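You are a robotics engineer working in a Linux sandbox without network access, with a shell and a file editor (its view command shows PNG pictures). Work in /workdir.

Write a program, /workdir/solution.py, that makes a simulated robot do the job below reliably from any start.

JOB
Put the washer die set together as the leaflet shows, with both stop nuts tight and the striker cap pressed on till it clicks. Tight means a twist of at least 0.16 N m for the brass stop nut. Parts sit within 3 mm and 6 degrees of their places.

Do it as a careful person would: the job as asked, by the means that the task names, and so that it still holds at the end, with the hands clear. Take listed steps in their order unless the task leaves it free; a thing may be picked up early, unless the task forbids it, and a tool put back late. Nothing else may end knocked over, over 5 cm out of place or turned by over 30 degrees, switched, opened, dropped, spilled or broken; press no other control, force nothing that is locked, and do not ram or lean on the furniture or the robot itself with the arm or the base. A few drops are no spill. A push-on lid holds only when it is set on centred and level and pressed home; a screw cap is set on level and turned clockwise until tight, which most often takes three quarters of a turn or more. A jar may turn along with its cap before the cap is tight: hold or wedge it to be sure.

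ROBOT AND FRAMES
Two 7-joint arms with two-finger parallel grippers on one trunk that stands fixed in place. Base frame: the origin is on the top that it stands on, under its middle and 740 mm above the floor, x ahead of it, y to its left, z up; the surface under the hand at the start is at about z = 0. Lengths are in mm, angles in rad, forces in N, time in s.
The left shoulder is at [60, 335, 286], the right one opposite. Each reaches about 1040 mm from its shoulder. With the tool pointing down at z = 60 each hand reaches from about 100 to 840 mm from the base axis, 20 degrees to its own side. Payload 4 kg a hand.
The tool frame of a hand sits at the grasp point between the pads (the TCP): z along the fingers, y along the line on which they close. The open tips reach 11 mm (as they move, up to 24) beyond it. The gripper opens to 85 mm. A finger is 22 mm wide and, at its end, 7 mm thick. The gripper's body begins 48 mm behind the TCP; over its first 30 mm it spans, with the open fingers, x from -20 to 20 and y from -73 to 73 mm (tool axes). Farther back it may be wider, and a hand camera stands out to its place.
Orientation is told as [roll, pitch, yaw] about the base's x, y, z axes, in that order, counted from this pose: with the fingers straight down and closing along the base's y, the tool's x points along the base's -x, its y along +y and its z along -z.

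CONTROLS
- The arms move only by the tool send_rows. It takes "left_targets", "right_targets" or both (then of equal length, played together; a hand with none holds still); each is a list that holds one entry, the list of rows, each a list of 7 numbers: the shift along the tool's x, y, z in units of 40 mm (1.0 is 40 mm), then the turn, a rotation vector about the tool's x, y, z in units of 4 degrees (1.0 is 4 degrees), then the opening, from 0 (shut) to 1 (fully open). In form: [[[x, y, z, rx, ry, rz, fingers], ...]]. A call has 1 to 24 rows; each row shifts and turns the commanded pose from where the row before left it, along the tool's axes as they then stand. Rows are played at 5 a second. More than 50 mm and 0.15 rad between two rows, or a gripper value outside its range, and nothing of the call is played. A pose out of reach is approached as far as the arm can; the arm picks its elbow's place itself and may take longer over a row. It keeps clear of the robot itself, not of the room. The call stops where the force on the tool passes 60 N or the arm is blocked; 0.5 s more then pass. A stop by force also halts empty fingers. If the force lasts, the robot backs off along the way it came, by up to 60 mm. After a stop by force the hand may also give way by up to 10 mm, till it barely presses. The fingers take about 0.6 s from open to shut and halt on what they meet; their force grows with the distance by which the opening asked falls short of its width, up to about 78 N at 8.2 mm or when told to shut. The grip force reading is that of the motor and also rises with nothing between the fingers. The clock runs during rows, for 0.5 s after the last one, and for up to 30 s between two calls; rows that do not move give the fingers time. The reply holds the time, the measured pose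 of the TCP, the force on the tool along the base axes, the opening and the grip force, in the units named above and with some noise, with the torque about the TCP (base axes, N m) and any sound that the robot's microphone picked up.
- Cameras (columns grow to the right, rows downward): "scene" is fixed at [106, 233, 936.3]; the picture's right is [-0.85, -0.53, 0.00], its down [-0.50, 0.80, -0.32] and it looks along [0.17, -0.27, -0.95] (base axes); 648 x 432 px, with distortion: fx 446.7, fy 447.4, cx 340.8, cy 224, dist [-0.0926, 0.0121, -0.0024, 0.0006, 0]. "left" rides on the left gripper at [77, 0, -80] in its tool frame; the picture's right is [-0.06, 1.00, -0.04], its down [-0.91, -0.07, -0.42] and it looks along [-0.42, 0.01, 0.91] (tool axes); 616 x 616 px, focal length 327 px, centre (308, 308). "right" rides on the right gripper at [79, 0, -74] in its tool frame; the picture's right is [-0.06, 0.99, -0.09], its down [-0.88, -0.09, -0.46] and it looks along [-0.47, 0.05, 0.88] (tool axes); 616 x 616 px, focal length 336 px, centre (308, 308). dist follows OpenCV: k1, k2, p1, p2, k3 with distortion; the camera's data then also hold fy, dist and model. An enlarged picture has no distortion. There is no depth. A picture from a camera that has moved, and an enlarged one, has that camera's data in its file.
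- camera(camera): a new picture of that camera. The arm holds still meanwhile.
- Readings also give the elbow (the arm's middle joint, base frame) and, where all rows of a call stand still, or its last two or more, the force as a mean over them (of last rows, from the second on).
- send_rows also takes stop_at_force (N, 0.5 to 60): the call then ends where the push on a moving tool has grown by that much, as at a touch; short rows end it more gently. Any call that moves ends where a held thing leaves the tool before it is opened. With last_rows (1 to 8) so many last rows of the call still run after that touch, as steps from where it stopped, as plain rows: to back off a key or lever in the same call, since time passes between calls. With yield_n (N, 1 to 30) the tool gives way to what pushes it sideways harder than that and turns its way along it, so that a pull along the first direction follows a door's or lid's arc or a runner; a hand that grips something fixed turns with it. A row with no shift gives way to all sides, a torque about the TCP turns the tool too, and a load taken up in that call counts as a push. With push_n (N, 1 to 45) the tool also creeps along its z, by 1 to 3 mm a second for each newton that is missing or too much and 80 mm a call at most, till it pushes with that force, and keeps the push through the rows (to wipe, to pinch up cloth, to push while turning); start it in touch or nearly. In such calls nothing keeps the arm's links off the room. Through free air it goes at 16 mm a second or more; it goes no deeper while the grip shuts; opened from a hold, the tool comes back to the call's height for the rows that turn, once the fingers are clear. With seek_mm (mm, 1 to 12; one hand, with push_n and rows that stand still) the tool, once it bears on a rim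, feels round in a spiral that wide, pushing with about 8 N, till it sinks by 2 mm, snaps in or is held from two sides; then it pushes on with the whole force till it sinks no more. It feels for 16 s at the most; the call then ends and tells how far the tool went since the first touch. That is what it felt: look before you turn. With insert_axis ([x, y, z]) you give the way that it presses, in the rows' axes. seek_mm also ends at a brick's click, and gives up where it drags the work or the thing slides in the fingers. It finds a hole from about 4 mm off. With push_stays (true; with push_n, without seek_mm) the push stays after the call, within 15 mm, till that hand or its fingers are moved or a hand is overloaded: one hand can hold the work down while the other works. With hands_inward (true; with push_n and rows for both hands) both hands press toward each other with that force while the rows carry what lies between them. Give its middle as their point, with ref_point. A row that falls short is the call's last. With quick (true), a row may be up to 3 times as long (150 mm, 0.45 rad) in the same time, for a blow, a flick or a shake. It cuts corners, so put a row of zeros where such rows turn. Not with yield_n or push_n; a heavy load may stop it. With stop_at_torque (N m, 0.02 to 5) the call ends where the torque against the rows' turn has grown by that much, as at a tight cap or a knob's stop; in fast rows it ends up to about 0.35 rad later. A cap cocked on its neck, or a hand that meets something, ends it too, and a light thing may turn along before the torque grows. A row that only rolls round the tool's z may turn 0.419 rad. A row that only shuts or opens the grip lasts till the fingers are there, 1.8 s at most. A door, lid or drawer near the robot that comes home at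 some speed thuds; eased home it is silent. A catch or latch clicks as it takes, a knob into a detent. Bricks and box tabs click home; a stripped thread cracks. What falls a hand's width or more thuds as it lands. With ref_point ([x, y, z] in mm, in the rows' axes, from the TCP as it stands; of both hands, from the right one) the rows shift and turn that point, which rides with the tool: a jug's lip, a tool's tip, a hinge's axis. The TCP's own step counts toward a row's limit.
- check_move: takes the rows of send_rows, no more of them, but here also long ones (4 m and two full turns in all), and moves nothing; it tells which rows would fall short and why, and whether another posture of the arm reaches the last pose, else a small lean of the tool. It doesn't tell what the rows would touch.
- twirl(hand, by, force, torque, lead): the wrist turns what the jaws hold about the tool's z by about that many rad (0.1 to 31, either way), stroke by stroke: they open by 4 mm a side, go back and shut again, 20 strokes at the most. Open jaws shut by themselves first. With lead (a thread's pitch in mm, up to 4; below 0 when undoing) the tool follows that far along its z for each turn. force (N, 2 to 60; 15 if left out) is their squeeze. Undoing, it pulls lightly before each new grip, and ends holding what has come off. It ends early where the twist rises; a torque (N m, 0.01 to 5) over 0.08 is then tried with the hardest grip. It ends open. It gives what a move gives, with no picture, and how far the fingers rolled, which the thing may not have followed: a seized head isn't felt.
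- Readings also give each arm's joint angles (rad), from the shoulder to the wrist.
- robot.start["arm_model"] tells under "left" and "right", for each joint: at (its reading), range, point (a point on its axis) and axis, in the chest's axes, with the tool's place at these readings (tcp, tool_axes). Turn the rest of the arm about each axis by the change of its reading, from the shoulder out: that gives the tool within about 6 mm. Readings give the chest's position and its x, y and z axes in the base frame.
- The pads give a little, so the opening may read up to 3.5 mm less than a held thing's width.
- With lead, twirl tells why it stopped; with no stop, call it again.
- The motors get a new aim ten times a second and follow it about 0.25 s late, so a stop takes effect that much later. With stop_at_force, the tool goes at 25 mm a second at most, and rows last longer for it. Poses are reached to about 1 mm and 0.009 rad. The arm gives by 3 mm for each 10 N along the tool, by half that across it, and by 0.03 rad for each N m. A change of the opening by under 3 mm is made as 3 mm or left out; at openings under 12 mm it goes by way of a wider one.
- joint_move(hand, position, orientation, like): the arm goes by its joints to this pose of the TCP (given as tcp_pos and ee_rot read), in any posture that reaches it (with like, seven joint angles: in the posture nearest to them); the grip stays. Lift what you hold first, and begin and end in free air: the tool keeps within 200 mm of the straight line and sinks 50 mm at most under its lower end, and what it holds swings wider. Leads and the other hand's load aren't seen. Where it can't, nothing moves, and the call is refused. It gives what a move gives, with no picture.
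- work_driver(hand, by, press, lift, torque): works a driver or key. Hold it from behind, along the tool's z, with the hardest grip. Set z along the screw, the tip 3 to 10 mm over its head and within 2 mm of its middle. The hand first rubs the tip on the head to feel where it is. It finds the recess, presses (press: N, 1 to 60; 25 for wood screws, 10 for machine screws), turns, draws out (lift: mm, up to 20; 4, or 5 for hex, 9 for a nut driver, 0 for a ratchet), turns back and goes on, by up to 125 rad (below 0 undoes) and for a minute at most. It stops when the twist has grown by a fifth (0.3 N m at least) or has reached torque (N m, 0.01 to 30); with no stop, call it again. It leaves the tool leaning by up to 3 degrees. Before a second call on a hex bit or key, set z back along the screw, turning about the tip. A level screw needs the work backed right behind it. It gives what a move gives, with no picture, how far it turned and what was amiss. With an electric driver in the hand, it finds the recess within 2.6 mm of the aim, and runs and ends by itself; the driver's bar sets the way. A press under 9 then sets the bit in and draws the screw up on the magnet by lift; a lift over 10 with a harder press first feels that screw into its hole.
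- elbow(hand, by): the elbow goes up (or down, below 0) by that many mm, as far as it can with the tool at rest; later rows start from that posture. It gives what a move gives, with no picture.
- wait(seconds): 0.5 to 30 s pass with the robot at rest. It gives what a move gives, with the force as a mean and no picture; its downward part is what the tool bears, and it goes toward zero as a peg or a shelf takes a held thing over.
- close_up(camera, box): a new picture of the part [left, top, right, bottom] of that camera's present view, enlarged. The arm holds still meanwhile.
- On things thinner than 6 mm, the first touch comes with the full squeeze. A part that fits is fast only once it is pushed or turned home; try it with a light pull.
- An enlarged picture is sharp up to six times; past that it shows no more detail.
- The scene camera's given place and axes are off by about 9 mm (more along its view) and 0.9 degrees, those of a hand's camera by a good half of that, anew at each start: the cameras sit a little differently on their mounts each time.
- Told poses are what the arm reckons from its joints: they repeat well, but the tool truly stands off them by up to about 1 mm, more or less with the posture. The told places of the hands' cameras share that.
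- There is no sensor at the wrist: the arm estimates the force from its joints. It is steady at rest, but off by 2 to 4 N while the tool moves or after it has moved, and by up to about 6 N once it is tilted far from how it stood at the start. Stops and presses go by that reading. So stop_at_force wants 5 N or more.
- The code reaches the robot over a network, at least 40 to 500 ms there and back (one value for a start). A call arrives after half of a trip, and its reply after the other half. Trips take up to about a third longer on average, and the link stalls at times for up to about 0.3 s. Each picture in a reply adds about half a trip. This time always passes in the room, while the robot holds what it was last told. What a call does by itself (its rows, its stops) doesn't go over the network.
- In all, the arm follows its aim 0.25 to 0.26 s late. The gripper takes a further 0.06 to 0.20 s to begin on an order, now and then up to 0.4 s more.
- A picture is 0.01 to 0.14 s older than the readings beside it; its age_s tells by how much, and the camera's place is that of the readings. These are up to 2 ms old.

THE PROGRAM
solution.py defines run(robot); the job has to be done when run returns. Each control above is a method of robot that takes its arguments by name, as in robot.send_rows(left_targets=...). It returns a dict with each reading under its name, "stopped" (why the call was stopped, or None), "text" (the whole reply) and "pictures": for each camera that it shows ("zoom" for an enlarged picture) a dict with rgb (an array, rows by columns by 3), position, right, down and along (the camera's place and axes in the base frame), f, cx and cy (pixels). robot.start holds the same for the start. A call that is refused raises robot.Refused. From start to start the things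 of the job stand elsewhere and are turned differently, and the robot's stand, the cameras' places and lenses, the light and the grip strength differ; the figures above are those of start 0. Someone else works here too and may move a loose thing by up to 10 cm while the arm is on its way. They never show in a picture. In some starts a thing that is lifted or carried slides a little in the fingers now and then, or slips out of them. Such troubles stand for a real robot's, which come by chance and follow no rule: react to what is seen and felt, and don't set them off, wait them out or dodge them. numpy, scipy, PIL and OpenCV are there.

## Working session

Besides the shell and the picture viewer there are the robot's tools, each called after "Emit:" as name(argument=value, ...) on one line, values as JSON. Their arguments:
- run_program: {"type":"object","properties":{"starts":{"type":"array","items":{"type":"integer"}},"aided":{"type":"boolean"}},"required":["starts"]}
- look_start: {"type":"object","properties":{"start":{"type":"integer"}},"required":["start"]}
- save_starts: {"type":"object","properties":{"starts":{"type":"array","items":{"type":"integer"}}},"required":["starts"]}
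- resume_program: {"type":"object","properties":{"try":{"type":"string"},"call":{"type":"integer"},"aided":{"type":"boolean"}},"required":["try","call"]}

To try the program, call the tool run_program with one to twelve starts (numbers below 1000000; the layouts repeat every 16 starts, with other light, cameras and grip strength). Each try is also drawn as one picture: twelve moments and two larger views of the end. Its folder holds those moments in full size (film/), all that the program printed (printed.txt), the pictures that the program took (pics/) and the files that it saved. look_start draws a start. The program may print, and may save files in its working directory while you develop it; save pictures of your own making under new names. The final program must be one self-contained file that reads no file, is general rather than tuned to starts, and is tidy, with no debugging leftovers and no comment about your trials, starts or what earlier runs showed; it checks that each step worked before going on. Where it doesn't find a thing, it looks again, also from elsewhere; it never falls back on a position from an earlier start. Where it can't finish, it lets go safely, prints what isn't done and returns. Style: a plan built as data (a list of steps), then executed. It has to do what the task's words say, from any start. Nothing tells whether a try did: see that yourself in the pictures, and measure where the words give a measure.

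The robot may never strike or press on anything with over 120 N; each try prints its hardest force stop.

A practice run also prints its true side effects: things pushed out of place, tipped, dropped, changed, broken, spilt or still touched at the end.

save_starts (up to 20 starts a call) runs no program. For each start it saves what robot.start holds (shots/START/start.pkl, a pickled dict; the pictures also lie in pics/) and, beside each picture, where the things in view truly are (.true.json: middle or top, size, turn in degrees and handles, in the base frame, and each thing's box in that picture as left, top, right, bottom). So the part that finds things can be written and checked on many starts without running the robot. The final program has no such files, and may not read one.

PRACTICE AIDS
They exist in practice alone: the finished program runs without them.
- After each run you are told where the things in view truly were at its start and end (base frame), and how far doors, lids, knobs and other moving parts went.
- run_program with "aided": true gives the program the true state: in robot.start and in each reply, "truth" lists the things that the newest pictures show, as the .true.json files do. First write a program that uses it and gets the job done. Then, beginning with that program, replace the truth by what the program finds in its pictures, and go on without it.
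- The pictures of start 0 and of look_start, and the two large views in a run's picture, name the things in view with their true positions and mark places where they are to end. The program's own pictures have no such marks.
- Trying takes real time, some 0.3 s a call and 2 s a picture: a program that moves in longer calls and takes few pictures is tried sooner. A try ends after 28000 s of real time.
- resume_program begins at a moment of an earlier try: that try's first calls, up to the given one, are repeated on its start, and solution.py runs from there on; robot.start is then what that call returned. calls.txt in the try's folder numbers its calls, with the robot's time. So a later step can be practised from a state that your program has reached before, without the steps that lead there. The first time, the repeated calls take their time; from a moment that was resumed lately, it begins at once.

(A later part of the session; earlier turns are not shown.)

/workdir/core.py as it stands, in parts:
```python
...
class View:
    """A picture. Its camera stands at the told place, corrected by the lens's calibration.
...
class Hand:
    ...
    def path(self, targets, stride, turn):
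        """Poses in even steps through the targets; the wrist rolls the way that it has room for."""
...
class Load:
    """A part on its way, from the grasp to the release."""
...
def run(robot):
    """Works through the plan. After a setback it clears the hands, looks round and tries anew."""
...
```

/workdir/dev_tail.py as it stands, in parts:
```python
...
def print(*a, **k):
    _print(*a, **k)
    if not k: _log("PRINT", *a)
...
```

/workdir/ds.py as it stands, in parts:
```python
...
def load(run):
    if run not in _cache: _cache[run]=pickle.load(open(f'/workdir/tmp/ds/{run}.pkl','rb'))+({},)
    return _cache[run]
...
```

```bash
cd /workdir && cat src/7_job.py; cat dev_tail.py; cat build.sh ed.py lg.sh
```

```text
# ---------------------------------------------------------------- handling parts

SQUEEZE = 9.0                                   # how far under a part's width the fingers are sent
IN_FINGERS = (2, 0.3, 2, 0.02, 0.1, 0.02)       # the slack of a part held across its y axis
IN_SEAT = (0.5, 0.5, 2, 0.01, 0.01, 0.01)


@dataclass(frozen=True, eq=False)
class Seat:
    """A part's place in the die set."""
    kind: Kind
    x: float                # of the part's middle, in the shoe's frame
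    z: float
    travel: float           # the way down from where the part first meets the assembly
    pitch: int              # how many degrees the fingers may stand off the part's axis
    proud: float = 0.0      # how far above its place the part rests until it is fastened

    def pose(self, raised=0.0):
        return shift((self.x, 0, self.z + raised))

    def holds(self, placed, proud):
        """Tells whether a part, by its pose in the shoe's frame, is seated or at most proud above."""
        x, y, z = placed[:3, 3] - self.pose()[:3, 3]
        square = tilt_of(placed) < 0.1 and (self.kind.round or abs(placed[1, 0]) < 0.1)
        return square and np.hypot(x, y) < 3 and -3 < z < proud + 3


class Load:
    """A part on its way, from the grasp to the release."""

    def __init__(self, bench, part, move):
        self.bench, self.part, self.move = bench, part, move
        self.hand, self.kind, self.grasp = bench.call(move.hand), part.kind, move.grasp

    @property
    def placed(self):
        return self.hand.tool @ inverse(self.grasp)

    def check_grip(self):
        if abs(self.hand.gap - self.move.width) > 4:
            raise Setback(f"the fingers do not hold the {self.kind.name}")

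    def take(self):
        hand, kind, move = self.hand, self.kind, self.move
        hand.opening, hand.sounds = move.opening, ""
        hand.approach(move.source @ self.grasp @ shift(-STANDOFF * Z))
        view = hand.look(carry(move.source, kind.shape.points), 12, self.bench.things(self.part))
        merit, source = measure(kind, move.source, [view], slack=(1.5, 0.02))
        if merit < LIKELY or apart(source, move.source) > 4:
            raise Setback(f"the {kind.name} is not where it was")
        eye, seen = view.frame[:3, 3], source[:3, 3]
        position = eye + (seen - eye) * norm(move.source[:3, 3] - eye) / norm(seen - eye)
        tool = pose(move.source[:3, :3], position) @ self.grasp
        hand.go(tool @ shift(-30 * Z))
        if hand.feel(tool, 10, stride=3) and apart(hand.tool, tool) > 2:
            raise Setback(f"the fingers met something on their way to the {kind.name}")
        hand.grip(move.width - SQUEEZE)
        if abs(hand.gap - move.width) > 4:
            hand.grip(move.opening)
            raise Setback(f"the fingers missed the {kind.name}")

    def bring_to(self, target):
        """Carries the part to a pose, no higher than it takes to clear what is on the way."""
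        hand, tool = self.hand, target @ self.grasp
        hang = max((place @ self.grasp)[2, 3] - self.kind.shape.lowest(place)
                   for place in (self.placed, target))
        height = self.bench.shoe[2, 3] + 135 + hang
        hand.go(hand.raised(min(height, hand.aim[2, 3] + 30)), stride=10)
        way = hand.raised(height), hand.raised(height, tool), tool
        if hand.can_go(*way):
            hand.go(*way, stride=25)
        else:
            hand.swing_to(hand.raised(SWING_HEIGHT, tool))
            hand.go(tool, stride=25)
        self.check_grip()

    def look_at(self):
        """Measures how the part sits in the fingers, where it may have slid or turned."""
        view, expected = self.hand.look(carry(self.placed, self.kind.shape.points), 12), self.placed
        merit, placed = measure(self.kind, expected, [view], slack=IN_FINGERS)
        if merit < SURE + 0.1:
            guesses = [view.tool @ nudge((x, 0, z, 0, pitch, 0)) @ inverse(self.grasp)
                       for x in (-6, 0, 6) for z in (-5, 0, 5, 10) for pitch in (-0.3, 0, 0.3)]
            _, guess = best_of(measure(self.kind, guess, [view], reaches=(3, 1.5, 0.8),
                                       slack=IN_FINGERS) for guess in guesses)
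            merit, placed = best_of([(merit + 0.03, placed),
                                     measure(self.kind, guess, [view], slack=IN_FINGERS)])
        if merit < LIKELY:
            raise Setback(f"the {self.kind.name} cannot be made out in the fingers")
        self.grasp = inverse(placed) @ view.tool

    def line_up(self, seat, place):
        """Brings the part just above its way into the seat. Gives the tool's pose at the seat."""
        bench, hand, shape = self.bench, self.hand, self.kind.shape
        hover = shift(max(seat.travel + 15, 40) * Z) @ bench.shoe @ place
        if shape.radius > POST_X:       # a long part would hide the shoe from the camera
            hover = hover @ shift(-np.sign(hover[0, 1]) * shape.radius * Y)
        self.bring_to(hover)
        if not bench.follow_shoe([hand.look(carry(bench.shoe, SHOE.points), 10,
                                            [(shape, self.placed)])]):
            raise Setback("the die shoe is not where it was")
        self.look_at()
        seated = bench.shoe @ place @ self.grasp
        ends, rest = (clearance(piece, seated, bench.obstacles(self.part))
                      for piece in hand.lens.hand_shapes(self.move.width))
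        if ends < -0.5 or rest < 2:
            raise Setback(f"the {self.kind.name} has slid too far in the fingers")
        hand.go(shift((seat.travel + 15) * Z) @ seated, shift((seat.travel + 5) * Z) @ seated,
                stride=12)
        return seated

    def lower(self, tool, force, beyond):
        """Goes down by touch until the part bears. Gives how far the tool stays above its pose."""
        self.hand.feel(shift(-beyond * Z) @ tool, force, stride=2.5)
        self.check_grip()
        return self.hand.tool[2, 3] - tool[2, 3]

    def enter(self, seat):
        """Lowers the part into its seat. Where it catches, it is lifted and lined up anew."""
        place = inverse(self.bench.shoe) @ self.move.target
        for _ in range(3):
            seated = self.line_up(seat, place)
            short = self.lower(seated, 12, beyond=2)
            if seat.proud + 2.5 < short < seat.travel - 3:
                short = self.lower(seated, 30, beyond=10)
            if short < seat.proud + 2.5:
                return
        raise Setback(f"the {self.kind.name} catches {short:.0f} mm above its seat")

    def set_down(self, target):
        self.bring_to(shift(25 * Z) @ target)
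        self.lower(target @ self.grasp, 7, beyond=8)

    def release(self):
        self.hand.grip(self.move.opening)
        self.hand.go(self.hand.aim @ shift(-STANDOFF * Z), stride=15)

    def deliver(self, seat=None):
        """Takes the part to its seat or to the move's target; failing that, back where it lay."""
        self.take()
        try:
            self.enter(seat) if seat else self.set_down(self.move.target)
        except Setback:
            if self.hand.holding:
                self.set_down(self.move.source)
                self.release()
            raise
        self.release()


def hover_over(hand, kind, placed, grasp, gaps, obstacles):
    """Brings an empty hand above a part. Gives the tool's pose at the part."""
    _, place = handiest(hand, kind.likenesses(placed), grasp, gaps, obstacles)
    if place is None:
        raise Setback(f"the fingers cannot get at the {kind.name}")
    hand.opening = gaps[1]
    hand.approach(place @ grasp @ shift(-STANDOFF * Z))
    return place @ grasp


def drag_clear(bench, part):
    """Draws a hemmed-in part toward more room, with the finger tips pressed lightly on its top."""
    kind, obstacles = part.kind, bench.obstacles(part)
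    others = [thing for thing in obstacles if thing[0] is not GROUND]

    def worth(way):
        if any(clearance(kind.shape, shift(share * way + 3 * Z) @ part.placed, obstacles) < -1.5
               for share in (0.33, 0.67, 1)):
            return -np.inf
        return clearance(kind.shape, shift(way) @ part.placed, others, 30) - 0.1 * norm(way)

    way = max((spin(turn * np.pi / 8 * Z) @ X * length for turn in range(16) for length in (25, 45)),
              key=worth)
    heading = np.arctan2(part.placed[1, 0], part.placed[0, 0])
    top = pose(spin(heading * Z), part.placed[:3, 3])
    top[2, 3] = carry(part.placed, kind.shape.points)[:, 2].max()
    hand = bench.nearest_hand(top[:3, 3])
    tool = hover_over(hand, kind, top, pose(FINGERS_DOWN, tip_reach(14) * Z), (14, 14), obstacles)
    if hand.feel(shift(-15 * Z) @ tool, 7, stride=2.5):
        hand.feel(shift(way) @ hand.aim, 25, stride=3)
    hand.go(shift(STANDOFF * Z) @ hand.aim, stride=15)
    part.placed = shift(0.7 * way) @ part.placed


def relocate(bench, part):
    """Sets a part down where there is room: upright, else on its side, else upside down."""
    kind, spots = part.kind, bench.free_spots(part)
    grasps = grasps_for(kind, 180) + end_grasps(kind)
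    for tilt in 0, np.pi / 2, np.pi:
        on_side = tilt == np.pi / 2
        axes = [X, Y] if on_side and not kind.round else [X]
        yaws = np.arange(8) * np.pi / 4 if on_side or not kind.round else [0]
        rotations = [spin(yaw * Z) @ spin(tilt * axis) for axis in axes for yaw in yaws]
        goals = [pose(rotation, spot - kind.shape.lowest(pose(rotation)) * Z)
                 for rotation in rotations for spot in spots]
        move = plan_move(bench.hands, kind, part.placed, goals, bench.obstacles(part), grasps)
        if move:
            Load(bench, part, move).deliver()
            part.placed = move.target
            return
    drag_clear(bench, part)


def check_seat(bench, hand, seat, proud):
    """Looks whether a part is in its seat, or at most proud above it, and notes the answer."""
    kind, expected = seat.kind, seat.pose(proud)
    bench.fitted.pop(seat, None)
    screens = bench.things()
    view = hand.look(carry(bench.shoe @ expected, kind.shape.points), 15, screens)
    merit, placed = measure(kind, bench.shoe @ expected, [view], slack=IN_SEAT)
    if merit < LIKELY or not seat.holds(inverse(bench.shoe) @ kind.righted(placed), proud):
        raise Setback(f"the {kind.name} is not to be seen in its seat")
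    bench.fitted[seat] = expected


# ---------------------------------------------------------------- the steps

THREAD_PITCH, RUNNING_TWIST, TIGHT_TWIST, PRESS_FORCE = 1.25, 0.08, 0.4, 45


def fit_part(bench, seat):
    """Fetches a part, by way of a better place if it lies awkwardly, and seats it."""
    kind, goal = seat.kind, bench.shoe @ seat.pose()
    if not bench.parts(kind):
        raise Setback(f"no {kind.name} was found")
    part = min(bench.parts(kind), key=lambda part: apart(part.placed, goal))
    for _ in range(4):
        merit, placed = bench.inspect(part)
        if merit < LIKELY:
            raise Setback(f"the {kind.name} is not where it was")
        part.placed = placed
        if seat.holds(inverse(bench.shoe) @ placed, seat.proud):
            bench.loose.remove(part)
            bench.fitted[seat] = seat.pose(seat.proud)
            return
        move = plan_move(bench.hands, kind, placed, [goal], bench.obstacles(part),
                         grasps_for(kind, seat.pitch))
        if move:
            Load(bench, part, move).deliver(seat)
            bench.loose.remove(part)
            check_seat(bench, move.hand, seat, seat.proud)
            return
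        relocate(bench, part)
    raise Setback(f"the {kind.name} still lies awkwardly")


def reach_seated(bench, seat, grasp, gaps):
    """Brings the nearer hand above a seated part. Gives the hand and its pose at the part."""
    placed = bench.shoe @ bench.fitted[seat]
    hand = bench.call(min(bench.hands, key=lambda hand: apart(hand.tool, placed)))
    obstacles = [thing for thing in bench.obstacles() if thing[0] is not seat.kind.shape]
    return hand, hover_over(hand, seat.kind, placed, grasp, gaps, obstacles)


def screw_tight(bench, seat):
    """Runs a nut lightly down its stud, turns it tight, and sees that it is down."""
    _, grasp, width = grasps_for(seat.kind, 0)[0]
    hand, _ = reach_seated(bench, seat, grasp, (width, width + 18))
    raised, twist = seat.proud, RUNNING_TWIST
    for _ in range(8):
        middle = (bench.shoe @ seat.pose(raised) @ grasp)[:3, 3]
        upright = spin(swing(hand.aim[:3, 2], -Z)) @ hand.aim[:3, :3]
        if hand.feel(pose(upright, middle), 10):
            raise Setback("the fingers met something on their way to the nut")
        hand.twirl(by=31, force=20, torque=twist, lead=THREAD_PITCH)
        raised = max(0, raised - hand.reply["fingers rolled"] * THREAD_PITCH / (2 * np.pi))
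        if hand.reply["stopped"]:
            if hand.tighten(width - SQUEEZE, TIGHT_TWIST):
                break
            twist = min(2 * twist, TIGHT_TWIST)
    else:
        del bench.fitted[seat]
        raise Setback("the nut does not come tight")
    hand.go(shift(STANDOFF * Z) @ hand.aim, stride=15)
    check_seat(bench, hand, seat, 0)
    bench.fastened.add(seat)


def press_home(bench, seat):
    """Presses on the cap with the shut fingers, listens for the click and sees that it is down."""
    grasp = pose(FINGERS_DOWN, (seat.kind.shape.points[:, 2].max() + tip_reach(0)) * Z)
    hand, tool = reach_seated(bench, seat, grasp, (0, 0))
    if hand.feel(shift(-10 * Z) @ tool, 7, stride=3):
        hand.hold_still(15, push_n=PRESS_FORCE)
    hand.go(shift(STANDOFF * Z) @ tool, stride=10)
    hand.grip(FULL_GAP)
    check_seat(bench, hand, seat, 0)
    if "snap" not in hand.sounds and "click" not in hand.sounds:
        raise Setback("the cap has not clicked")
    bench.fastened.add(seat)


@dataclass(frozen=True)
class Step:
    words: str
    action: Callable
    seat: Seat

    def is_done(self, bench):
        return self.seat in (bench.fitted if self.action is fit_part else bench.fastened)


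RING_SEAT = Seat(DIE_RING, 0, 25, travel=10, pitch=30)
BRIDGE_SEAT = Seat(STRIPPER, 0, 36, travel=30, pitch=30)
SPRING_SEATS = [Seat(DIE_SPRING, side * POST_X, 54, travel=93, pitch=60) for side in SIDES]
PLATE_SEAT = Seat(PUNCH_PLATE, 0, 92, travel=33, pitch=30)
NUT_SEATS = [Seat(STOP_NUT, side * POST_X, 109.5, travel=16, pitch=30, proud=8) for side in SIDES]
PUNCH_SEAT = Seat(BLANKING_PUNCH, 0, 80, travel=56, pitch=45)
CAP_SEAT = Seat(STRIKER_CAP, 0, 119, travel=8, pitch=30, proud=2)

PLAN = [
    Step("lay the die ring in the shoe", fit_part, RING_SEAT),
    Step("set the stripper bridge on its dowels", fit_part, BRIDGE_SEAT),
    Step("slip the first spring on its post", fit_part, SPRING_SEATS[0]),
    Step("slip the second spring on its post", fit_part, SPRING_SEATS[1]),
    Step("slide the punch plate on the posts", fit_part, PLATE_SEAT),
    Step("set the first stop nut on its stud", fit_part, NUT_SEATS[0]),
    Step("screw the first stop nut tight", screw_tight, NUT_SEATS[0]),
    Step("set the second stop nut on its stud", fit_part, NUT_SEATS[1]),
    Step("screw the second stop nut tight", screw_tight, NUT_SEATS[1]),
    Step("put the punch through the plate", fit_part, PUNCH_SEAT),
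    Step("set the striker cap on the punch", fit_part, CAP_SEAT),
    Step("press the striker cap home", press_home, CAP_SEAT),
]
TRIES = 8


def run(robot):
    """Works through the plan. After a setback it clears the hands, looks round and tries anew."""
    bench, setbacks = Bench(robot), Counter()
    steps, turn = PLAN, 0
    while steps and setbacks[steps[0]] < TRIES:
        step = steps[0]
        try:
            if turn or bench.leaflet is None:
                bench.survey([due.seat for due in steps if due.action is fit_part], turn)
            step.action(bench, step.seat)
            turn = 0
        except (Setback, robot.Refused) as setback:
            print(f"{step.words}: {setback}")
            setbacks[step] += 1
            turn = setbacks[step]
            bench.clear_hands()
        steps = [step for step in PLAN if not step.is_done(bench)]
    bench.clear_hands()
    if steps:
        print("Not done: " + "; ".join(step.words for step in steps))
    else:
        print("The die set is together.")


# ================================================================ development hooks
import sys as _sys, time as _time, pickle as _pickle, traceback as _tb
np.set_printoptions(precision=1, suppress=True, linewidth=200)
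_S = dict(n=0, t=0.0, pic=0, log=[], truth={}, o=0)
def _log(*a):
    with open("log.txt", "a") as f: print("[%d %.0fs]" % (_S["n"], _S["t"]), *a, file=f)
def _p(T): return "%s t%.1f y%.1f" % (T[:3, 3], np.degrees(tilt_of(T)), np.degrees(np.arctan2(T[1, 0], T[0, 0])))
def _overlay(v, items):
    im = np.uint8(np.clip(v.image, 0, 255))[:, :, ::-1].copy()
    for sh, T in items:
        l, p, n = v.trace(T, *edges_in(v, sh, T))
        for q in p: cv2.circle(im, tuple(np.int32(q * 16)), 24, (0, 255, 0), -1, cv2.LINE_AA, 4)
    return im
class _Rec:
    def __init__(s, r): s.r, s.start, s.Refused = r, r.start, r.Refused
    def __getattr__(s, name):
        def call(**k):
            try: rep = getattr(s.r, name)(**k)
            except s.r.Refused as e:
                _log("REFUSED", name, e); _S["log"].append((name, k, str(e))); raise
            _S["n"] += 1; _S["t"] = rep.get("time_s", _S["t"])
            keep = dict(rep); keep["pictures"] = {c: dict(p, rgb=cv2.imencode(".png", p["rgb"])[1]) for c, p in (rep.get("pictures") or {}).items()}
            _S["log"].append((name, k, keep))
            opts = {a: b for a, b in k.items() if "targets" not in a}
            h = k.get("hand") or ("left" if "left_targets" in k else "right")
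            extra = [l for l in rep["text"].split("\n") if l and not l.startswith(("left_", "right_", "time_s", "chest")) and "joints allow" not in l and not l.startswith("stopped")]
            if name in ("twirl", "wait") or name == "send_rows" and (opts or rep["stopped"] or extra) or name == "joint_move" and rep["stopped"]:
                _log("  ", name, h, opts, "pos", np.array(rep[h + "_tcp_pos"]), "F", rep[h + "_ft_force"], "gap", rep[h + "_finger_gap"], "|", rep["stopped"], "|", " / ".join(extra))
            if name == "check_move" and "short" in rep["text"]: _log("   check_move", rep["text"][:200])
            return rep
        return call
_fit = fit
def fit(shape, guess, views, *a, **k):
    T, q = _fit(shape, guess, views, *a, **k)
    f = _sys._getframe(1); names = []
    while f and len(names) < 5: names.append(f.f_code.co_name); f = f.f_back
    if "appraise" not in names and len(k.get("reaches", "1234")) != 3:
        who = [n for n in names if n not in ("measure", "<genexpr>", "best_of", "<listcomp>")][0]
        nm = next((n for n, v in globals().items() if v is shape), "GROUP"); _S["o"] += 1
        _log("  fit#%d" % _S["o"], who, nm, "q%.2f" % q, _p(T), "moved", (T - guess)[:3, 3])
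        cv2.imwrite("o%03d_%s_%s.jpg" % (_S["o"], who, nm), np.hstack([cv2.resize(_overlay(v, [(shape, T)]), (616, 616)) for v in views[:2]]))
    return T, q
def _wrap(owner, name, say):
    old = getattr(owner, name) if owner else globals()[name]
    def new(*a, **k):
        t = _time.process_time()
        try: r = old(*a, **k)
        except Setback as e: _log("SETBACK in", name, e); raise
        _log(name, say(r, *a), "cpu %.1f" % (_time.process_time() - t)); return r
    setattr(owner, name, new) if owner else globals().__setitem__(name, new)
_wrap(None, "plan_move", lambda m, hs, kind, *a: kind.name + (" none" if m is None else " %s cost %.1f open %.0f grasp z%.1f pitch %.0f; tool %s -> %s" % (m.hand.name, m.cost, m.opening, m.grasp[2, 3], 180 - np.degrees(tilt_of(m.grasp)), _p(m.source @ m.grasp), _p(m.target @ m.grasp))))
_wrap(Bench, "inspect", lambda r, b, part, *a: "%s merit %.2f %s from %s" % (part.kind.name, r[0], None if r[1] is None else _p(r[1]), part.placed[:3, 3]))
_wrap(Bench, "calibrate_hand", lambda r, b, h, *a: "%s corr %s %s shoe %s" % (h.name, h.lens.correction[:3, 3], np.degrees(spin_of(h.lens.correction[:3, :3])), _p(r[1])))
_wrap(Load, "lower", lambda r, l, *a: "%s short %.1f drift %s" % (l.kind.name, r, _p(inverse(l.grasp @ inverse(l.move.grasp)))))
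_wrap(None, "drag_clear", lambda r, b, p: _p(p.placed))
_wrap(Bench, "survey", lambda r, b, *a: " ".join("%s%s" % (p.kind.name.split()[-1], p.placed[:3, 3].astype(int)) for p in b.loose))
_sightings = sightings
def sightings(kind, *a):
    r = _sightings(kind, *a)
    _log("  sightings", kind.name, ["%.2f %s" % (m, p[:2, 3].astype(int)) for m, p in r[:5]])
    return r
_locate = locate
def locate(kind, e, span, views, *a):
    m, T = _locate(kind, e, span, views, *a); _S["o"] += 1
    cv2.imwrite("o%03d_n%d_%s_%.2f.jpg" % (_S["o"], _S["n"], kind.name.split()[-1], m), np.hstack([cv2.resize(_overlay(v, [(kind.shape, T)]), (616, 616)) for v in views[:2]]))
    return m, T
_print = print
def print(*a, **k):
    _print(*a, **k)
    if not k: _log("PRINT", *a)
_run = run
def run(robot):
    try: _run(_Rec(robot))
    except Exception: _log(_tb.format_exc()); print("CRASH", _tb.format_exc()[-300:])
    finally:
        _log("end; cpu %.0f" % _time.process_time())
        _pickle.dump((robot.start, _S["log"]), open("rec.pkl", "wb"))
#!/bin/bash
cd /workdir; cat src/[0-9]*.py > core.py; cp core.py solution.py
if [ "$1" = dev ]; then cat dev_tail.py >> solution.py; fi
python3 -c "import solution"
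def sub(f,a,b):
    f=f if '.' in f else __import__('glob').glob(f'/workdir/src/{f}_*.py')[0]
    s=open(f).read(); assert s.count(a)==1,(f,s.count(a),a); open(f,'w').write(s.replace(a,b))
def cut(f,a,z,b):
    """replaces from the start of a up to the start of z (None: the end)"""
    f=f if '.' in f else __import__('glob').glob(f'/workdir/src/{f}_*.py')[0]
    s=open(f).read(); i=s.index(a); j=s.index(z,i+1) if z else len(s); open(f,'w').write(s[:i]+b+s[j:])
#!/bin/bash
# lg.sh rundir [from-pattern]
sed -n "/${2:-plan_move}/,\$p" runs/$1/log.txt | grep -v "^ \|Traceback" | sed "s/{'stop_at_force': \([0-9]*\)}/f\1/; s/| None | *//; s/; the commanded pose is now the measured one//g; s/  */ /g; s/ cpu [0-9.]*//" | cut -c1-${W:-230}
```

```bash
cd /workdir && cat dev.py ds.py replay.py strip.py; ls runs; ls runs/014_start12 | head -60; ls tmp/ds
```

```text
import json,glob,pickle,cv2,numpy as np,types,sheet
from core import *
np.set_printoptions(precision=2,suppress=True,linewidth=170)
def loadpic(f):
    d=json.load(open(f[:-4]+'.json')); d['rgb']=cv2.imread(f)[:,:,::-1].copy(); return d
def mklens(): return types.SimpleNamespace(correction=np.eye(4))
SH={'die shoe':SHOE,'die ring':RING,'yellow stripper bridge':BRIDGE,'blue die spring':SPRING,'punch plate':PLATE,'blanking punch':PUNCH,'red striker cap':CAP,'brass stop nut':NUT}
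def truth(s): return json.load(open(f'/workdir/shots/{s%16}/pics/000_scene.true.json'))['things']
def tpose(t):
    c=np.array(t['centre'])
    if 'shoe' in t['name'] or 'washer' in t['name']: c[2]=t['foot_top_z'][0]
    return pose(spin(Z*np.radians(t['yaw'])),c)
def overlay(v,items,scale=1,crop=False):
    im=cv2.resize(np.uint8(np.clip(v.image,0,255))[:,:,::-1].copy(),None,fx=scale,fy=scale,interpolation=cv2.INTER_CUBIC); P=[]
    b=cv2.resize(v.blind,None,fx=scale,fy=scale)>0; im[b]=im[b]*0.7+(60,0,60)
    for sh,T in items:
        l,p,n=v.trace(T,*edges_in(v,sh,T)); p=(p+0.5)*scale-0.5; P+=list(p)
        for q in p: cv2.circle(im,tuple(np.int32(q*16)),20,(0,255,0),-1,cv2.LINE_AA,4)
    if crop and P:
        lo=np.maximum(np.min(P,0)-25,0).astype(int);hi=(np.max(P,0)+25).astype(int); im=im[lo[1]:hi[1],lo[0]:hi[0]]
    return im
def rec(d):
    st,L=pickle.load(open(f'/workdir/runs/{d}/rec.pkl','rb'))
    for n,k,r in L:
        if isinstance(r,dict):
            for p in r['pictures'].values(): p['rgb']=cv2.imdecode(p['rgb'],1)
    return st,[l for l in L if isinstance(l[2],dict)]
def recviews(d,s):
    """calibrated views of a recorded run: list of (call number, hand, View)"""
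    st,L=rec(d); R=types.SimpleNamespace(start=st); T={t['name']:tpose(t) for t in truth(s)}
    H={n:Hand(R,n) for n in ('left','right')}; gap={'left':85.2,'right':85.2}; V=[]
    for i,(c,k,r) in enumerate(L):
        for n in gap: gap[n]=r.get(n+'_finger_gap',gap[n])
        if 'camera' in k: V.append((i+1,k['camera'],View(list(r['pictures'].values())[0],H[k['camera']].lens,gap[k['camera']])))
    for n in H:
        W=[v for i,h,v in V if h==n][:5]; find_pads(H[n].lens,W[:2]); shoe,=calibrate(H[n].lens,W,[(SHOE,T['die shoe'])],(4,3,2,1.2,.7,.4,.25))
    for i,h,v in V: v.blind=v.fingers()
    return V,shoe,H
import pickle,glob,types,cv2,numpy as np,core as C
from dev import *
_cache={}
def load(run):
    if run not in _cache: _cache[run]=pickle.load(open(f'/workdir/tmp/ds/{run}.pkl','rb'))+({},)
    return _cache[run]
RUNS=sorted(f.split('/')[-1][:-4] for f in glob.glob('/workdir/tmp/ds/0*.pkl'))
def things(L): return [(getattr(C,'LEAFLET_STAND' if n=='LEAFLET' else n),T) for n,T in L]
def view(run,no):
    _,pics,lenses=load(run); d=pics[no]; key=d['lens']['focal']
    if key not in lenses:
        l=lenses[key]=C.Lens.__new__(C.Lens); vars(l).update(d['lens']); l.shapes={}; l.backdrops=[]
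    p=dict(d['p'],rgb=cv2.imdecode(d['p']['png'],1))
    return C.View(p,lenses[key],d['gap'],things(d['screens']))
def views(c): return [view(c['run'],n) for n in c['views']]
def cases(close=True): return [c for r in RUNS for c in load(r)[0] if c['close']==close and (not close or 'result' in c)]
def P(T): return 'None' if T is None else '%s t%.0f'%(T[:3,3].round().astype(int),np.degrees(tilt_of(T)))
def case(s,n,pre='010'): return next(c for c in load(f'{pre}_start{s}')[0] if c['n']==n and c['close'])
def tile(v,shape,T,size=250):
    l,p,n=v.trace(T,*edges_in(v,shape,T))[:3]; sc=v.focal/np.median(l[:,2]); o,w=v.nearest_edges(p,n,max(.25*sc,.7))
    c=(p.min(0)+p.max(0))/2; r=np.ptp(p,axis=0).max()*.65; k=size/2/r; M=np.c_[k*np.eye(2),size/2-k*c]
    im=cv2.warpAffine(np.uint8(np.clip(v.image,0,255))[:,:,::-1].copy(),M,(size,size),flags=cv2.INTER_CUBIC)
    for q,x in zip(p*k+M[:,2],w): cv2.circle(im,tuple(np.int32(q*16)),18,(0,255,0) if x>.4 else (255,0,255),-1,cv2.LINE_AA,4)
    return im
def labels():
    """true pose (or None) for each close case"""
    G=[]
    for c in cases():
        m,T=c['result']; c['true']=None
        if T is None or not c['run'].startswith('010'): continue
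        s=int(c['run'].split('start')[1]); k=getattr(C,c['kind'])
        d=min([norm(np.array(t['centre'])-T[:3,3]) for t in truth(s) if SH.get(t['name']) is k.shape]+[999])
        if m>.49 or d<6 and m>.33 or c['kind']=='DIE_SPRING' and m>.39: G.append((c['run'],c['kind'],m,T,c['n']))
    for c in cases():
        near=[g for g in G if g[:2]==(c['run'],c['kind']) and norm((g[3]-c['guess'])[:2,3])<32 and not any(getattr(C,n) is getattr(C,g[1]).shape and apart(T,g[3])<10 for n,T in c['obstacles'])]
        if near:
            t=min(near,key=lambda g:abs(g[4]-c['n'])); c['true']=max((g for g in near if apart(g[3],t[3])<3),key=lambda g:g[2])[3]
    return cases()
"""replays a recorded run with the source that made it and stores the inputs of every search as plain data"""
import sys,pickle,types,cv2,numpy as np,importlib
sys.path.insert(0,'tmp'); C=importlib.import_module(sys.argv[1])
names={id(v):k for k,v in vars(C).items() if isinstance(v,(C.Shape,C.Kind))}
class End(BaseException): pass
def go(d):
    st,L=pickle.load(open(f'runs/{d}/rec.pkl','rb')); S=dict(i=0,n=0); cases=[]; pics={}
    class R:
        start=st
        class Refused(Exception): pass
        def __getattr__(s,name):
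            def call(**k):
                if S['i']>=len(L) or L[S['i']][0]!=name: raise End
                n,kk,r=L[S['i']]; S['i']+=1
                if isinstance(r,str): raise R.Refused(r)
                S['n']+=1
                return dict(r,pictures={c:dict(p,rgb=cv2.imdecode(p['rgb'],1),png=p['rgb'],no=S['n']) for c,p in r['pictures'].items()})
            return call
    vi=C.View.__init__
    def init(s,p,*a): vi(s,p,*a); s.p={k:v for k,v in p.items() if k!='rgb'}
    C.View.__init__=init
    so=C.sightings; th=lambda L:[(names[id(s)],T.copy()) for s,T in L]
    def sight(kind,chart,views,floors,obstacles,each):
        r=so(kind,chart,views,floors,obstacles,each)
        for v in views: pics[v.p['no']]=dict(p=v.p,gap=v.gap,lens={k:x for k,x in vars(v.lens).items() if k!='shapes'},screens=th(v.screens))
        f=sys._getframe(1).f_locals
        cases.append(dict(run=d,n=S['n'],kind=names[id(kind)],views=[v.p['no'] for v in views],floors=floors,obstacles=th(obstacles),close=each>5,guess=f['part'].placed.copy() if 'part' in f else None,span=f.get('span'),found=r))
        return r
    C.sightings=sight; io=C.Bench.inspect
    def insp(*a,**k): r=io(*a,**k); cases[-1]['result']=r; return r
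    C.Bench.inspect=insp; C.print=lambda *a:None
    try: C.run(R())
    except End: pass
    C.View.__init__=vi; C.sightings=so; C.Bench.inspect=io
    print(d,S['i'],len(L),len(cases),flush=True); pickle.dump((cases,pics),open(f'tmp/ds/{d}.pkl','wb'))
for d in sys.argv[2:]: go(d)
import cv2,glob,sys,numpy as np
# strip.py rundir height prefix... ; "/" starts a new row
d,h=sys.argv[1],int(sys.argv[2]); rows=[[]]
for a in sys.argv[3:]:
    if a=='/': rows.append([]); continue
    im=cv2.imread(sorted(glob.glob(f'runs/{d}/{a}*'))[-1]); im=cv2.resize(im,(im.shape[1]*h//im.shape[0],h),interpolation=cv2.INTER_AREA); cv2.putText(im,a,(4,14),0,.5,(0,255,255),1); rows[-1].append(im)
rows=[np.hstack(r) for r in rows]; w=max(r.shape[1] for r in rows)
cv2.imwrite('tmp/a.jpg',np.vstack([np.pad(r,((0,0),(0,w-r.shape[1]),(0,0))) for r in rows]))
002_start1
003_start1
004_start1
005_start7
006_start11
006_start13
006_start6
007_start0
007_start11
007_start13
007_start15
007_start3
007_start4
007_start6
007_start7
008_start2
009_start2
009_start5
009_start8
010_start0
010_start1
010_start11
010_start13
010_start2
010_start3
010_start4
010_start5
010_start6
010_start7
010_start8
010_start9
011_start3
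012_start3
013_start3
014_start10
014_start12
014_start14
014_start16
014_start19
014_start22
014_start27
014_start29
014_start31
014_start9
calls.txt
film
film.png
log.txt
o001_calibrate_hand_SHOE.jpg
o002_calibrate_hand_SHOE.jpg
o003_find_fixtures_BOARD.jpg
o004_find_fixtures_LEAFLET.jpg
o005_n36_punch_0.73.jpg
o006_n40_ring_0.74.jpg
o007_take_RING.jpg
o008_follow_shoe_GROUP.jpg
o009_look_at_RING.jpg
o010_check_seat_RING.jpg
o011_n64_bridge_0.84.jpg
o012_take_BRIDGE.jpg
o013_follow_shoe_GROUP.jpg
o014_look_at_BRIDGE.jpg
o015_check_seat_BRIDGE.jpg
o016_n86_spring_0.79.jpg
o017_take_SPRING.jpg
o018_follow_shoe_GROUP.jpg
o019_look_at_SPRING.jpg
o020_follow_shoe_GROUP.jpg
o021_look_at_SPRING.jpg
o022_follow_shoe_GROUP.jpg
o023_look_at_SPRING.jpg
o024_ranked_GROUP.jpg
o025_ranked_GROUP.jpg
o026_n141_spring_0.79.jpg
o027_take_SPRING.jpg
o028_follow_shoe_GROUP.jpg
o029_look_at_SPRING.jpg
o030_follow_shoe_GROUP.jpg
o031_look_at_SPRING.jpg
o032_check_seat_SPRING.jpg
o033_n172_spring_0.79.jpg
o034_take_SPRING.jpg
o035_follow_shoe_GROUP.jpg
o036_look_at_SPRING.jpg
o037_check_seat_SPRING.jpg
o038_n196_plate_0.73.jpg
o039_take_PLATE.jpg
o040_follow_shoe_GROUP.jpg
o041_look_at_PLATE.jpg
o042_check_seat_PLATE.jpg
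o043_n218_nut_0.66.jpg
o044_take_NUT.jpg
o045_follow_shoe_GROUP.jpg
o046_look_at_NUT.jpg
o047_check_seat_NUT.jpg
o048_check_seat_NUT.jpg
o049_n252_nut_0.53.jpg
o050_take_NUT.jpg
o051_follow_shoe_GROUP.jpg
o052_look_at_NUT.jpg
o053_check_seat_NUT.jpg
o054_check_seat_NUT.jpg
o055_n289_punch_0.73.jpg
o056_take_PUNCH.jpg
010_start0.pkl
010_start1.pkl
010_start11.pkl
010_start13.pkl
010_start2.pkl
010_start3.pkl
010_start4.pkl
010_start5.pkl
010_start6.pkl
010_start7.pkl
010_start8.pkl
010_start9.pkl
```

```bash
cd /workdir && cat t_loc.py t_over.py scan.py; df -h . | tail -1
```

```text
import os; os.environ['OMP_NUM_THREADS']=os.environ['OPENBLAS_NUM_THREADS']='1'
from ds import *
import sys,time,multiprocessing as mp
cv2.setNumThreads(0)
L=labels(); sel=[]; seen={}
for c in L:
    key=(c['run'],c['kind'],tuple((c['guess'][:2,3]//40)),c['result'][0]>.55); seen[key]=seen.get(key,0)+1
    if seen[key]<=(1 if key[3] else 4) and (len(sys.argv)<2 or any(a in c['kind'] or a in c['run'] for a in sys.argv[1:])): sel.append(c)
def one(i):
    c=sel[i]; V=views(c); t=time.process_time()
    return C.locate(getattr(C,c['kind']),c['guess'],c['span'],V,c['floors'],things(c['obstacles'])),time.process_time()-t
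with mp.Pool(2) as p: R=p.map(one,range(len(sel)),1)
pickle.dump({(c['run'],c['n']):r[0] for c,r in zip(sel,R)},open('tmp/loc.pkl','wb'))
S={}
for c,((m,T),t) in zip(sel,R):
    tr=c['true']; ok=tr is not None and apart(T,tr)<2.5 and abs(T[:3,2]@tr[:3,2])>.98
    S.setdefault((c['kind'],'F' if tr is None else 'T' if ok else 'W'),[]).append((m,t))
    if (tr is None and m>.25) or (tr is not None and (not ok or m<.36)): print(c['run'][:3],c['run'][9:],c['n'],c['kind'][-6:],'%.2f'%m,P(T),'true',P(tr),'was %.2f'%c['result'][0])
for k in sorted(S): print(k,len(S[k]),np.quantile(np.array(S[k])[:,0],[0,.1,.5,1]),'cpu %.1f'%np.mean(np.array(S[k])[:,1]))
import os; os.environ['OMP_NUM_THREADS']=os.environ['OPENBLAS_NUM_THREADS']='1'
from ds import *
import sys,time,multiprocessing as mp
cv2.setNumThreads(0)
def one(run):
    cs=[c for c in load(run)[0] if not c['close']]; cs=[c for c in cs if c['views']==cs[0]['views']]; V=views(cs[0]); s=int(run.split('start')[1])
    O=dict(cs[0]['obstacles']); b=O['GROUND']; m=b[1,3]; ob=things(cs[0]['obstacles']); out=run[9:]+': '; t=time.process_time()
    ch=Chart(V,(40,m-480),(660,m+480),2,[(BOARD,b),(LEAFLET,O['LEAFLET'])]); ch.occupy(LEAFLET,O['LEAFLET'])
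    for k in DIE_SPRING,STRIKER_CAP,STRIPPER,STOP_NUT,DIE_RING,PUNCH_PLATE,BLANKING_PUNCH:
        for o in ob[3:]: ch.occupy(*o)
        F=sightings(k,ch,V,cs[0]['floors'],ob); tr=[np.array(t['centre']) for t in truth(s) if SH.get(t['name']) is k.shape]
        good=[(m,T) for m,T in F if any(norm((T[:3,3]-p)[:2])<12 for p in tr)][:len(tr)]; bad=[m for m,T in F if not any(T is g[1] for g in good)]
        ob+=[(k.shape,T) for m,T in good]
        out+='%s %s%s/%.0f  '%(k.name.split()[-1][:3],','.join('%.0f'%(100*m) for m,_ in good),'!'*(len(tr)-len(good)),100*max(bad+[0]))
    return out+'cpu %.0f'%(time.process_time()-t)
with mp.Pool(2) as p: print('\n'.join(p.map(one,[r for r in RUNS if len(sys.argv)<2 or any(r.endswith(a) or r.startswith(a) for a in sys.argv[1:])],1)))
import pickle,glob,sys,numpy as np
np.set_printoptions(precision=1,suppress=True)
D=[]
for f in sorted(sum((glob.glob(f'runs/{a}*/rec.pkl') for a in sys.argv[1:]),[])):
    st,L=pickle.load(open(f,'rb')); L=[l for l in L if isinstance(l[2],dict)]; last=st
    for i,(c,k,r) in enumerate(L):
        if 'left_tcp_pos' not in r: continue
        for h in 'left','right':
            if c=='send_rows' and len(k.get(h+'_targets',[[]])[0])==1 and r[h+'_finger_gap']>last[h+'_finger_gap']+2 and last[h+'_finger_force']>15 and last[h+'_finger_gap']>15:
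                d=np.subtract(r[h+'_tcp_pos'],last[h+'_tcp_pos']); D.append((np.hypot(*d[:2]),np.hypot(*r[h+'_ft_force'][:2])))
                if D[-1][0]>1.5 or D[-1][1]>5: print(f[5:-8],i+1,d,last[h+'_ft_force'],r[h+'_ft_force'],last[h+'_finger_gap'],r[h+'_finger_gap'],last[h+'_finger_force'],r[h+'_finger_force'])
        last=r
print(len(D),np.quantile(D,[.5,.9,.99],axis=0).T)
/dev/vda        252G  5.2G   76G   7% /
```

```bash
cd /workdir && ls tmp | head -50; ls tmp/src_014; tail -1 runs/014_start*/log.txt | grep cpu; cat tmp/src_014/[0-9]*.py > tmp/core014.py
cat > replay2.py <<'EOF'
"""replays a recorded run with the source that made it; stores searches and in-hand looks as plain data"""
import os; os.environ['OMP_NUM_THREADS']=os.environ['OPENBLAS_NUM_THREADS']='1'
import sys,pickle,types,cv2,numpy as np,importlib
sys.path.insert(0,'tmp'); C=importlib.import_module(sys.argv[1]); cv2.setNumThreads(0)
names={id(v):k for k,v in vars(C).items() if isinstance(v,(C.Shape,C.Kind))}
class End(BaseException): pass
th=lambda L:[(names[id(s)],T.copy()) for s,T in L]
S={}
def keep(views):
    for v in views: S['pics'][v.p['no']]=dict(p=v.p,gap=v.gap,lens={k:x for k,x in vars(v.lens).items() if k!='shapes'},screens=th(v.screens))
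    return [v.p['no'] for v in views]
vi=C.View.__init__
def init(s,p,*a): vi(s,p,*a); s.p={k:v for k,v in p.items() if k!='rgb'}; S['last']=s
C.View.__init__=init; C.print=lambda *a:None
if hasattr(C,'locate'):
    so=C.sightings
    def sight(kind,chart,views,floors,obstacles):
        r=so(kind,chart,views,floors,obstacles)
        S['cases'].append(dict(run=S['d'],n=S['n'],kind=names[id(kind)],views=keep(views),floors=floors,obstacles=th(obstacles),close=False,found=r)); return r
    C.sightings=sight; lo=C.locate
    def loc(kind,e,span,views,floors,obstacles,*a):
        r=lo(kind,e,span,views,floors,obstacles,*a)
        S['cases'].append(dict(run=S['d'],n=S['n'],kind=names[id(kind)],views=keep(views),floors=floors,obstacles=th(obstacles),close=True,guess=e.copy(),span=span,result=r)); return r
    C.locate=loc
la=C.Load.look_at
def look(s,*a):
    g=s.grasp.copy(); la(s,*a)
    S['hand'].append(dict(run=S['d'],n=S['n'],kind=names[id(s.kind)],views=keep([S['last']]),nominal=s.move.grasp,before=g,after=s.grasp.copy(),short=None))
C.Load.look_at=look; lw=C.Load.lower
def lower(s,t,f,beyond):
    r=lw(s,t,f,beyond)
    if f>10 and S['hand']: S['hand'][-1]['short']=r
    return r
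C.Load.lower=lower
def go(d):
    st,L=pickle.load(open(f'runs/{d}/rec.pkl','rb')); S.update(i=0,n=0,d=d,cases=[],hand=[],pics={})
    class R:
        start=st
        class Refused(Exception): pass
        def __getattr__(s,name):
            def call(**k):
                if S['i']>=len(L) or L[S['i']][0]!=name: raise End
                n,kk,r=L[S['i']]; S['i']+=1
                if isinstance(r,str): raise R.Refused(r)
                S['n']+=1
                return dict(r,pictures={c:dict(p,rgb=cv2.imdecode(p['rgb'],1),png=p['rgb'],no=S['n']) for c,p in r['pictures'].items()})
            return call
    try: C.run(R())
    except End: pass
    print(d,S['i'],len(L),len(S['cases']),len(S['hand']),flush=True)
    if S['cases']: pickle.dump((S['cases'],{n:p for n,p in S['pics'].items() if any(n in c['views'] for c in S['cases'])}),open(f'tmp/ds/{d}.pkl','wb'))
    pickle.dump((S['hand'],{n:p for n,p in S['pics'].items() if any(n in c['views'] for c in S['hand'])}),open(f'tmp/ds/h{d}.pkl','wb'))
for d in sys.argv[2:]: go(d)
EOF
```

```text
a.jpg
a.png
b.png
cal.pkl
cal7.pkl
core010.py
ds
exp_torque.py
loc.pkl
loc.txt
r1.txt
r2.txt
scenes0.png
scenes1.png
six.png
src_010
src_014
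1_geometry.py
2_vision.py
3_search.py
4_arm.py
5_grasps.py
6_bench.py
7_job.pytail: option used in invalid context -- 1
```

```bash
cd /workdir && (python3 replay2.py core014 014_start10 014_start12 014_start9 014_start14 014_start16 014_start19 014_start22 014_start27 014_start29 014_start31 > tmp/r1.txt 2>&1 &) ; (python3 replay2.py core010 010_start0 010_start1 010_start2 010_start3 010_start4 010_start5 010_start6 010_start7 010_start8 010_start9 010_start11 010_start13 > tmp/r2.txt 2>&1 &) ; grep -h "end; cpu" runs/014_start*/log.txt; W=250 ./lg.sh 014_start9 "plan_move punch plate" | head -40
```

```text
[401 1452s] end; cpu 210
[364 1202s] end; cpu 121
[301 1008s] end; cpu 97
[466 1591s] end; cpu 197
[277 970s] end; cpu 79
[285 993s] end; cpu 83
[319 1132s] end; cpu 113
[273 1020s] end; cpu 77
[393 1405s] end; cpu 179
[660 2522s] end; cpu 1106
[176 514s] plan_move punch plate right cost 1.4 open 66 grasp z16.3 pitch 0; tool [211.8 -49.4 26.7] t180.0 y80.0 -> [364.5 -32.6 110. ] t180.0 y107.0
[179 528s] fit#32 take PLATE q0.82 [211.8 -50. 9.1] t0.4 y-100.1 moved [ 0. -0.6 -1.3]
[181 532s] send_rows right f10 pos [212.9 -49.2 26.3] F [-1.3, 0.0, 0.6] gap 66.4 
[186 539s] fit#33 follow_shoe GROUP q0.49 [364.1 -33.3 1.6] t0.0 y-73.1 moved [-0.4 -0.7 0. ]
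[187 539s] fit#34 look_at PLATE q0.80 [283.3 -58.4 141. ] t0.7 y-73.0 moved [ 0.6 -0.8 -0.4]
[189 547s] send_rows right f12 pos [363.6 -32.2 110.3] F [-1.5, -0.4, 5.7] gap 47.6 
[189 547s] lower punch plate short -0.3 drift [ 1. 0.2 -0.6] t0.8 y0.0
[193 552s] fit#35 check_seat PLATE q0.15 [365.4 -32.1 97.4] t0.3 y-74.1 moved [1.3 1.2 3.8]
[193 552s] PRINT slide the punch plate on the posts: the punch plate is not to be seen in its seat
[206 581s] fit#36 ranked GROUP q0.58 [363.9 -32.6 1.6] t0.0 y-73.2 moved [-0.3 0.7 0. ]
[206 581s] fit#37 ranked GROUP q0.58 [363.9 -32.6 1.6] t0.0 y-73.2 moved [-0.3 0.7 0. ]
[206 581s] sightings striker cap ['0.84 [ 333 -158]', '0.10 [ 219 -274]', '0.09 [ 205 -163]', '0.01 [ 102 -263]']
[206 581s] sightings stop nut ['0.68 [ 217 -275]', '0.61 [ 205 -162]', '0.07 [275 97]', '0.03 [122 320]', '0.02 [ 110 -266]']
[206 581s] sightings punch plate ['0.16 [460 -95]', '0.06 [ 123 -294]', '0.03 [100 368]', '0.02 [412 -15]']
[210 601s] inspect punch plate merit 0.23 [ 459.5 -114.3 22.5] t89.4 y-90.9 from [460.4 -95.1 15.8]
[214 616s] inspect punch plate merit 0.03 [ 101.6 -366.4 37.8] t86.7 y44.1 from [ 123.7 -294.7 14.7]
[219 638s] inspect punch plate merit 0.07 [122.5 322.2 32.1] t76.4 y-86.6 from [100.4 368.2 26.5]
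[224 661s] inspect punch plate merit 0.27 [462.5 3.4 29.6] t87.0 y-90.8 from [412.9 -16. 9.7]
[228 681s] inspect punch plate merit 0.29 [458.8 1.9 26. ] t84.3 y-90.6 from [363.9 -32.6 93.6]
[233 712s] inspect punch plate merit 0.13 [456.6 25.6 27.6] t78.8 y-91.1 from [350.9 10.5 51.6]
[238 740s] inspect punch plate merit 0.20 [460.6 -25.2 21.9] t87.0 y-89.7 from [376.8 -75.7 51.6]
[238 740s] sightings blanking punch ['0.54 [280 95]', '0.16 [118 305]', '0.12 [ 331 -139]', '0.11 [ 237 -262]', '0.09 [ 240 -289]']
[238 740s] survey cap[ 333 -158 13] nut[ 217 -275 12] nut[ 205 -162 11] plate[458 1 25] punch[280 95 37]
[243 772s] inspect punch plate merit 0.10 [455.5 6.3 74.8] t86.0 y-90.3 from [458.8 1.9 26. ]
[243 772s] PRINT slide the punch plate on the posts: the punch plate is not where it was
[254 805s] fit#46 ranked GROUP q0.57 [364. -32.7 1.6] t0.0 y-73.2 moved [ 0.1 -0.1 0. ]
[254 805s] fit#47 ranked GROUP q0.57 [364. -32.7 1.6] t0.0 y-73.2 moved [ 0.1 -0.1 0. ]
[254 805s] sightings striker cap ['0.81 [ 333 -158]', '0.34 [ 627 -199]', '0.11 [ 218 -276]', '0.09 [ 204 -162]', '0.04 [286 97]']
[258 817s] inspect striker cap merit 0.89 [ 333.8 -158.8 13.2] t0.0 y-132.0 from [ 333.8 -158.7 13.3]
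[258 817s] sightings stop nut ['0.75 [ 217 -275]', '0.63 [ 204 -162]', '0.11 [ 631 -201]', '0.08 [284 97]', '0.06 [640 161]']
[262 826s] inspect stop nut merit 0.69 [ 218.2 -275.7 11.4] t0.0 y85.6 from [ 218. -275.9 11.9]
[266 836s] inspect stop nut merit 0.68 [ 205.1 -161.7 11.7] t0.0 y-37.8 from [ 204.8 -162.4 11.6]
[266 836s] sightings punch plate ['0.13 [ 452 -135]', '0.05 [ 87 -391]', '0.04 [128 343]', '0.02 [317 -68]']
[270 852s] inspect punch plate merit 0.19 [ 458.9 -134.9 21.2] t89.1 y-92.0 from [ 452.3 -135.4 8.9]
[274 868s] inspect punch plate merit 0.05 [ 89.3 -274.7 27.8] t88.8 y179.7 from [ 87.4 -392. 27.2]
[279 889s] inspect punch plate merit 0.04 [121.2 309.5 30.7] t76.7 y-84.5 from [128.8 343.8 27.5]
[284 915s] inspect punch plate merit 0.05 [407.7 -63.1 44.2] t78.0 y105.6 from [317.9 -68.5 4.2]
[288 937s] inspect punch plate merit 0.29 [459.2 0. 24.5] t84.3 y-90.8 from [364. -32.7 93.6]
[293 969s] inspect punch plate merit 0.21 [455.8 -27.6 28.2] t79.4 y-90.4 from [351. 10.4 51.6]
[298 998s] inspect punch plate merit 0.18 [460.3 -26.8 21.9] t86.9 y-89.9 from [377. -75.7 51.6]
```

```bash
cd /workdir && python3 - <<'EOF'
import pickle,numpy as np
st,L=pickle.load(open('runs/014_start9/rec.pkl','rb')); L=[l for l in L if isinstance(l[2],dict)]
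for i in range(180,197):
    c,k,r=L[i]
    if 'right_tcp_pos' in r: print(i+1,c,len(k.get('right_targets',[[]])[0]),r['time_s'],r['right_tcp_pos'],r['right_ee_rot'],'F',r['right_ft_force'],'T',r['right_wrist_torque'],r['right_finger_gap'],r['right_finger_force'],r['stopped'],r.get('heard'))
    else: print(i+1,c)
EOF
python3 strip.py 014_start9 420 o034 o035
```

```text
181 send_rows 11 532.4 [212.9, -49.2, 26.3] [0.004, 0.004, -1.745] F [-1.3, 0.0, 0.6] T [-0.16, -0.28, -0.03] 66.4 0.1 None None
182 send_rows 1 534.3 [212.8, -49.4, 26.4] [0.005, 0.004, -1.747] F [-1.3, -0.5, 0.4] T [0.11, -0.21, -0.11] 47.6 33.6 None None
183 send_rows 5 536.1 [212.4, -49.1, 56.5] [0.007, -0.003, -1.745] F [-0.6, -0.3, -3.6] T [0.03, -0.21, 0.05] 47.6 34.1 None None
184 check_move
185 send_rows 11 539.2 [282.7, -57.7, 157.7] [0.0, 0.002, -1.274] F [-0.6, -0.1, -2.2] T [-0.04, -0.19, -0.07] 47.6 33.4 None None
186 close_up
187 close_up
188 send_rows 10 543.2 [363.9, -32.4, 148.6] [0.005, 0.012, -1.274] F [0.5, 0.4, -2.8] T [-0.17, -0.17, 0.0] 47.6 33.6 None None
189 send_rows 17 547.3 [363.6, -32.2, 110.3] [0.004, 0.005, -1.276] F [-1.5, -0.4, 5.7] T [-0.62, -0.07, -0.03] 47.6 33.8 None None
190 send_rows 1 548.9 [358.4, -34.3, 107.6] [-0.01, 0.001, -1.264] F [-10.2, -4.9, -3.1] T [-0.17, -0.03, 0.14] 64.7 0.2 None None
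191 send_rows 5 550.6 [363.8, -32.2, 153.2] [0.007, 0.012, -1.279] F [-0.6, -1.1, -0.9] T [0.09, -0.16, -0.04] 66.4 0.1 None None
192 send_rows 2 551.7 [359.1, -34.3, 152.3] [-0.016, 0.005, -1.263] F [0.2, -1.0, -0.5] T [0.06, -0.01, -0.02] 66.4 0.1 None None
193 close_up
194 send_rows 0 553.5 [359.0, -34.4, 152.3] [-0.016, 0.005, -1.265] F [0.2, -1.0, -0.5] T [0.06, 0.0, -0.01] 66.4 0.1 None None
195 send_rows 9 556.0 [359.1, -33.9, 299.9] [-0.014, 0.005, -1.263] F [0.5, -0.6, 0.3] T [-0.1, -0.08, -0.03] 66.4 0.1 None None
196 send_rows 1 557.1 [359.2, -33.9, 299.4] [-0.016, 0.005, -1.265] F [0.5, -0.8, 0.5] T [-0.07, -0.08, -0.04] 85.1 0.1 None None
197 joint_move 0 563.6 [380.5, -559.8, 329.7] [0.0, 0.002, -0.904] F [0.7, 1.4, -0.3] T [-0.23, 0.09, -0.11] 85.1 0.1 None None
```

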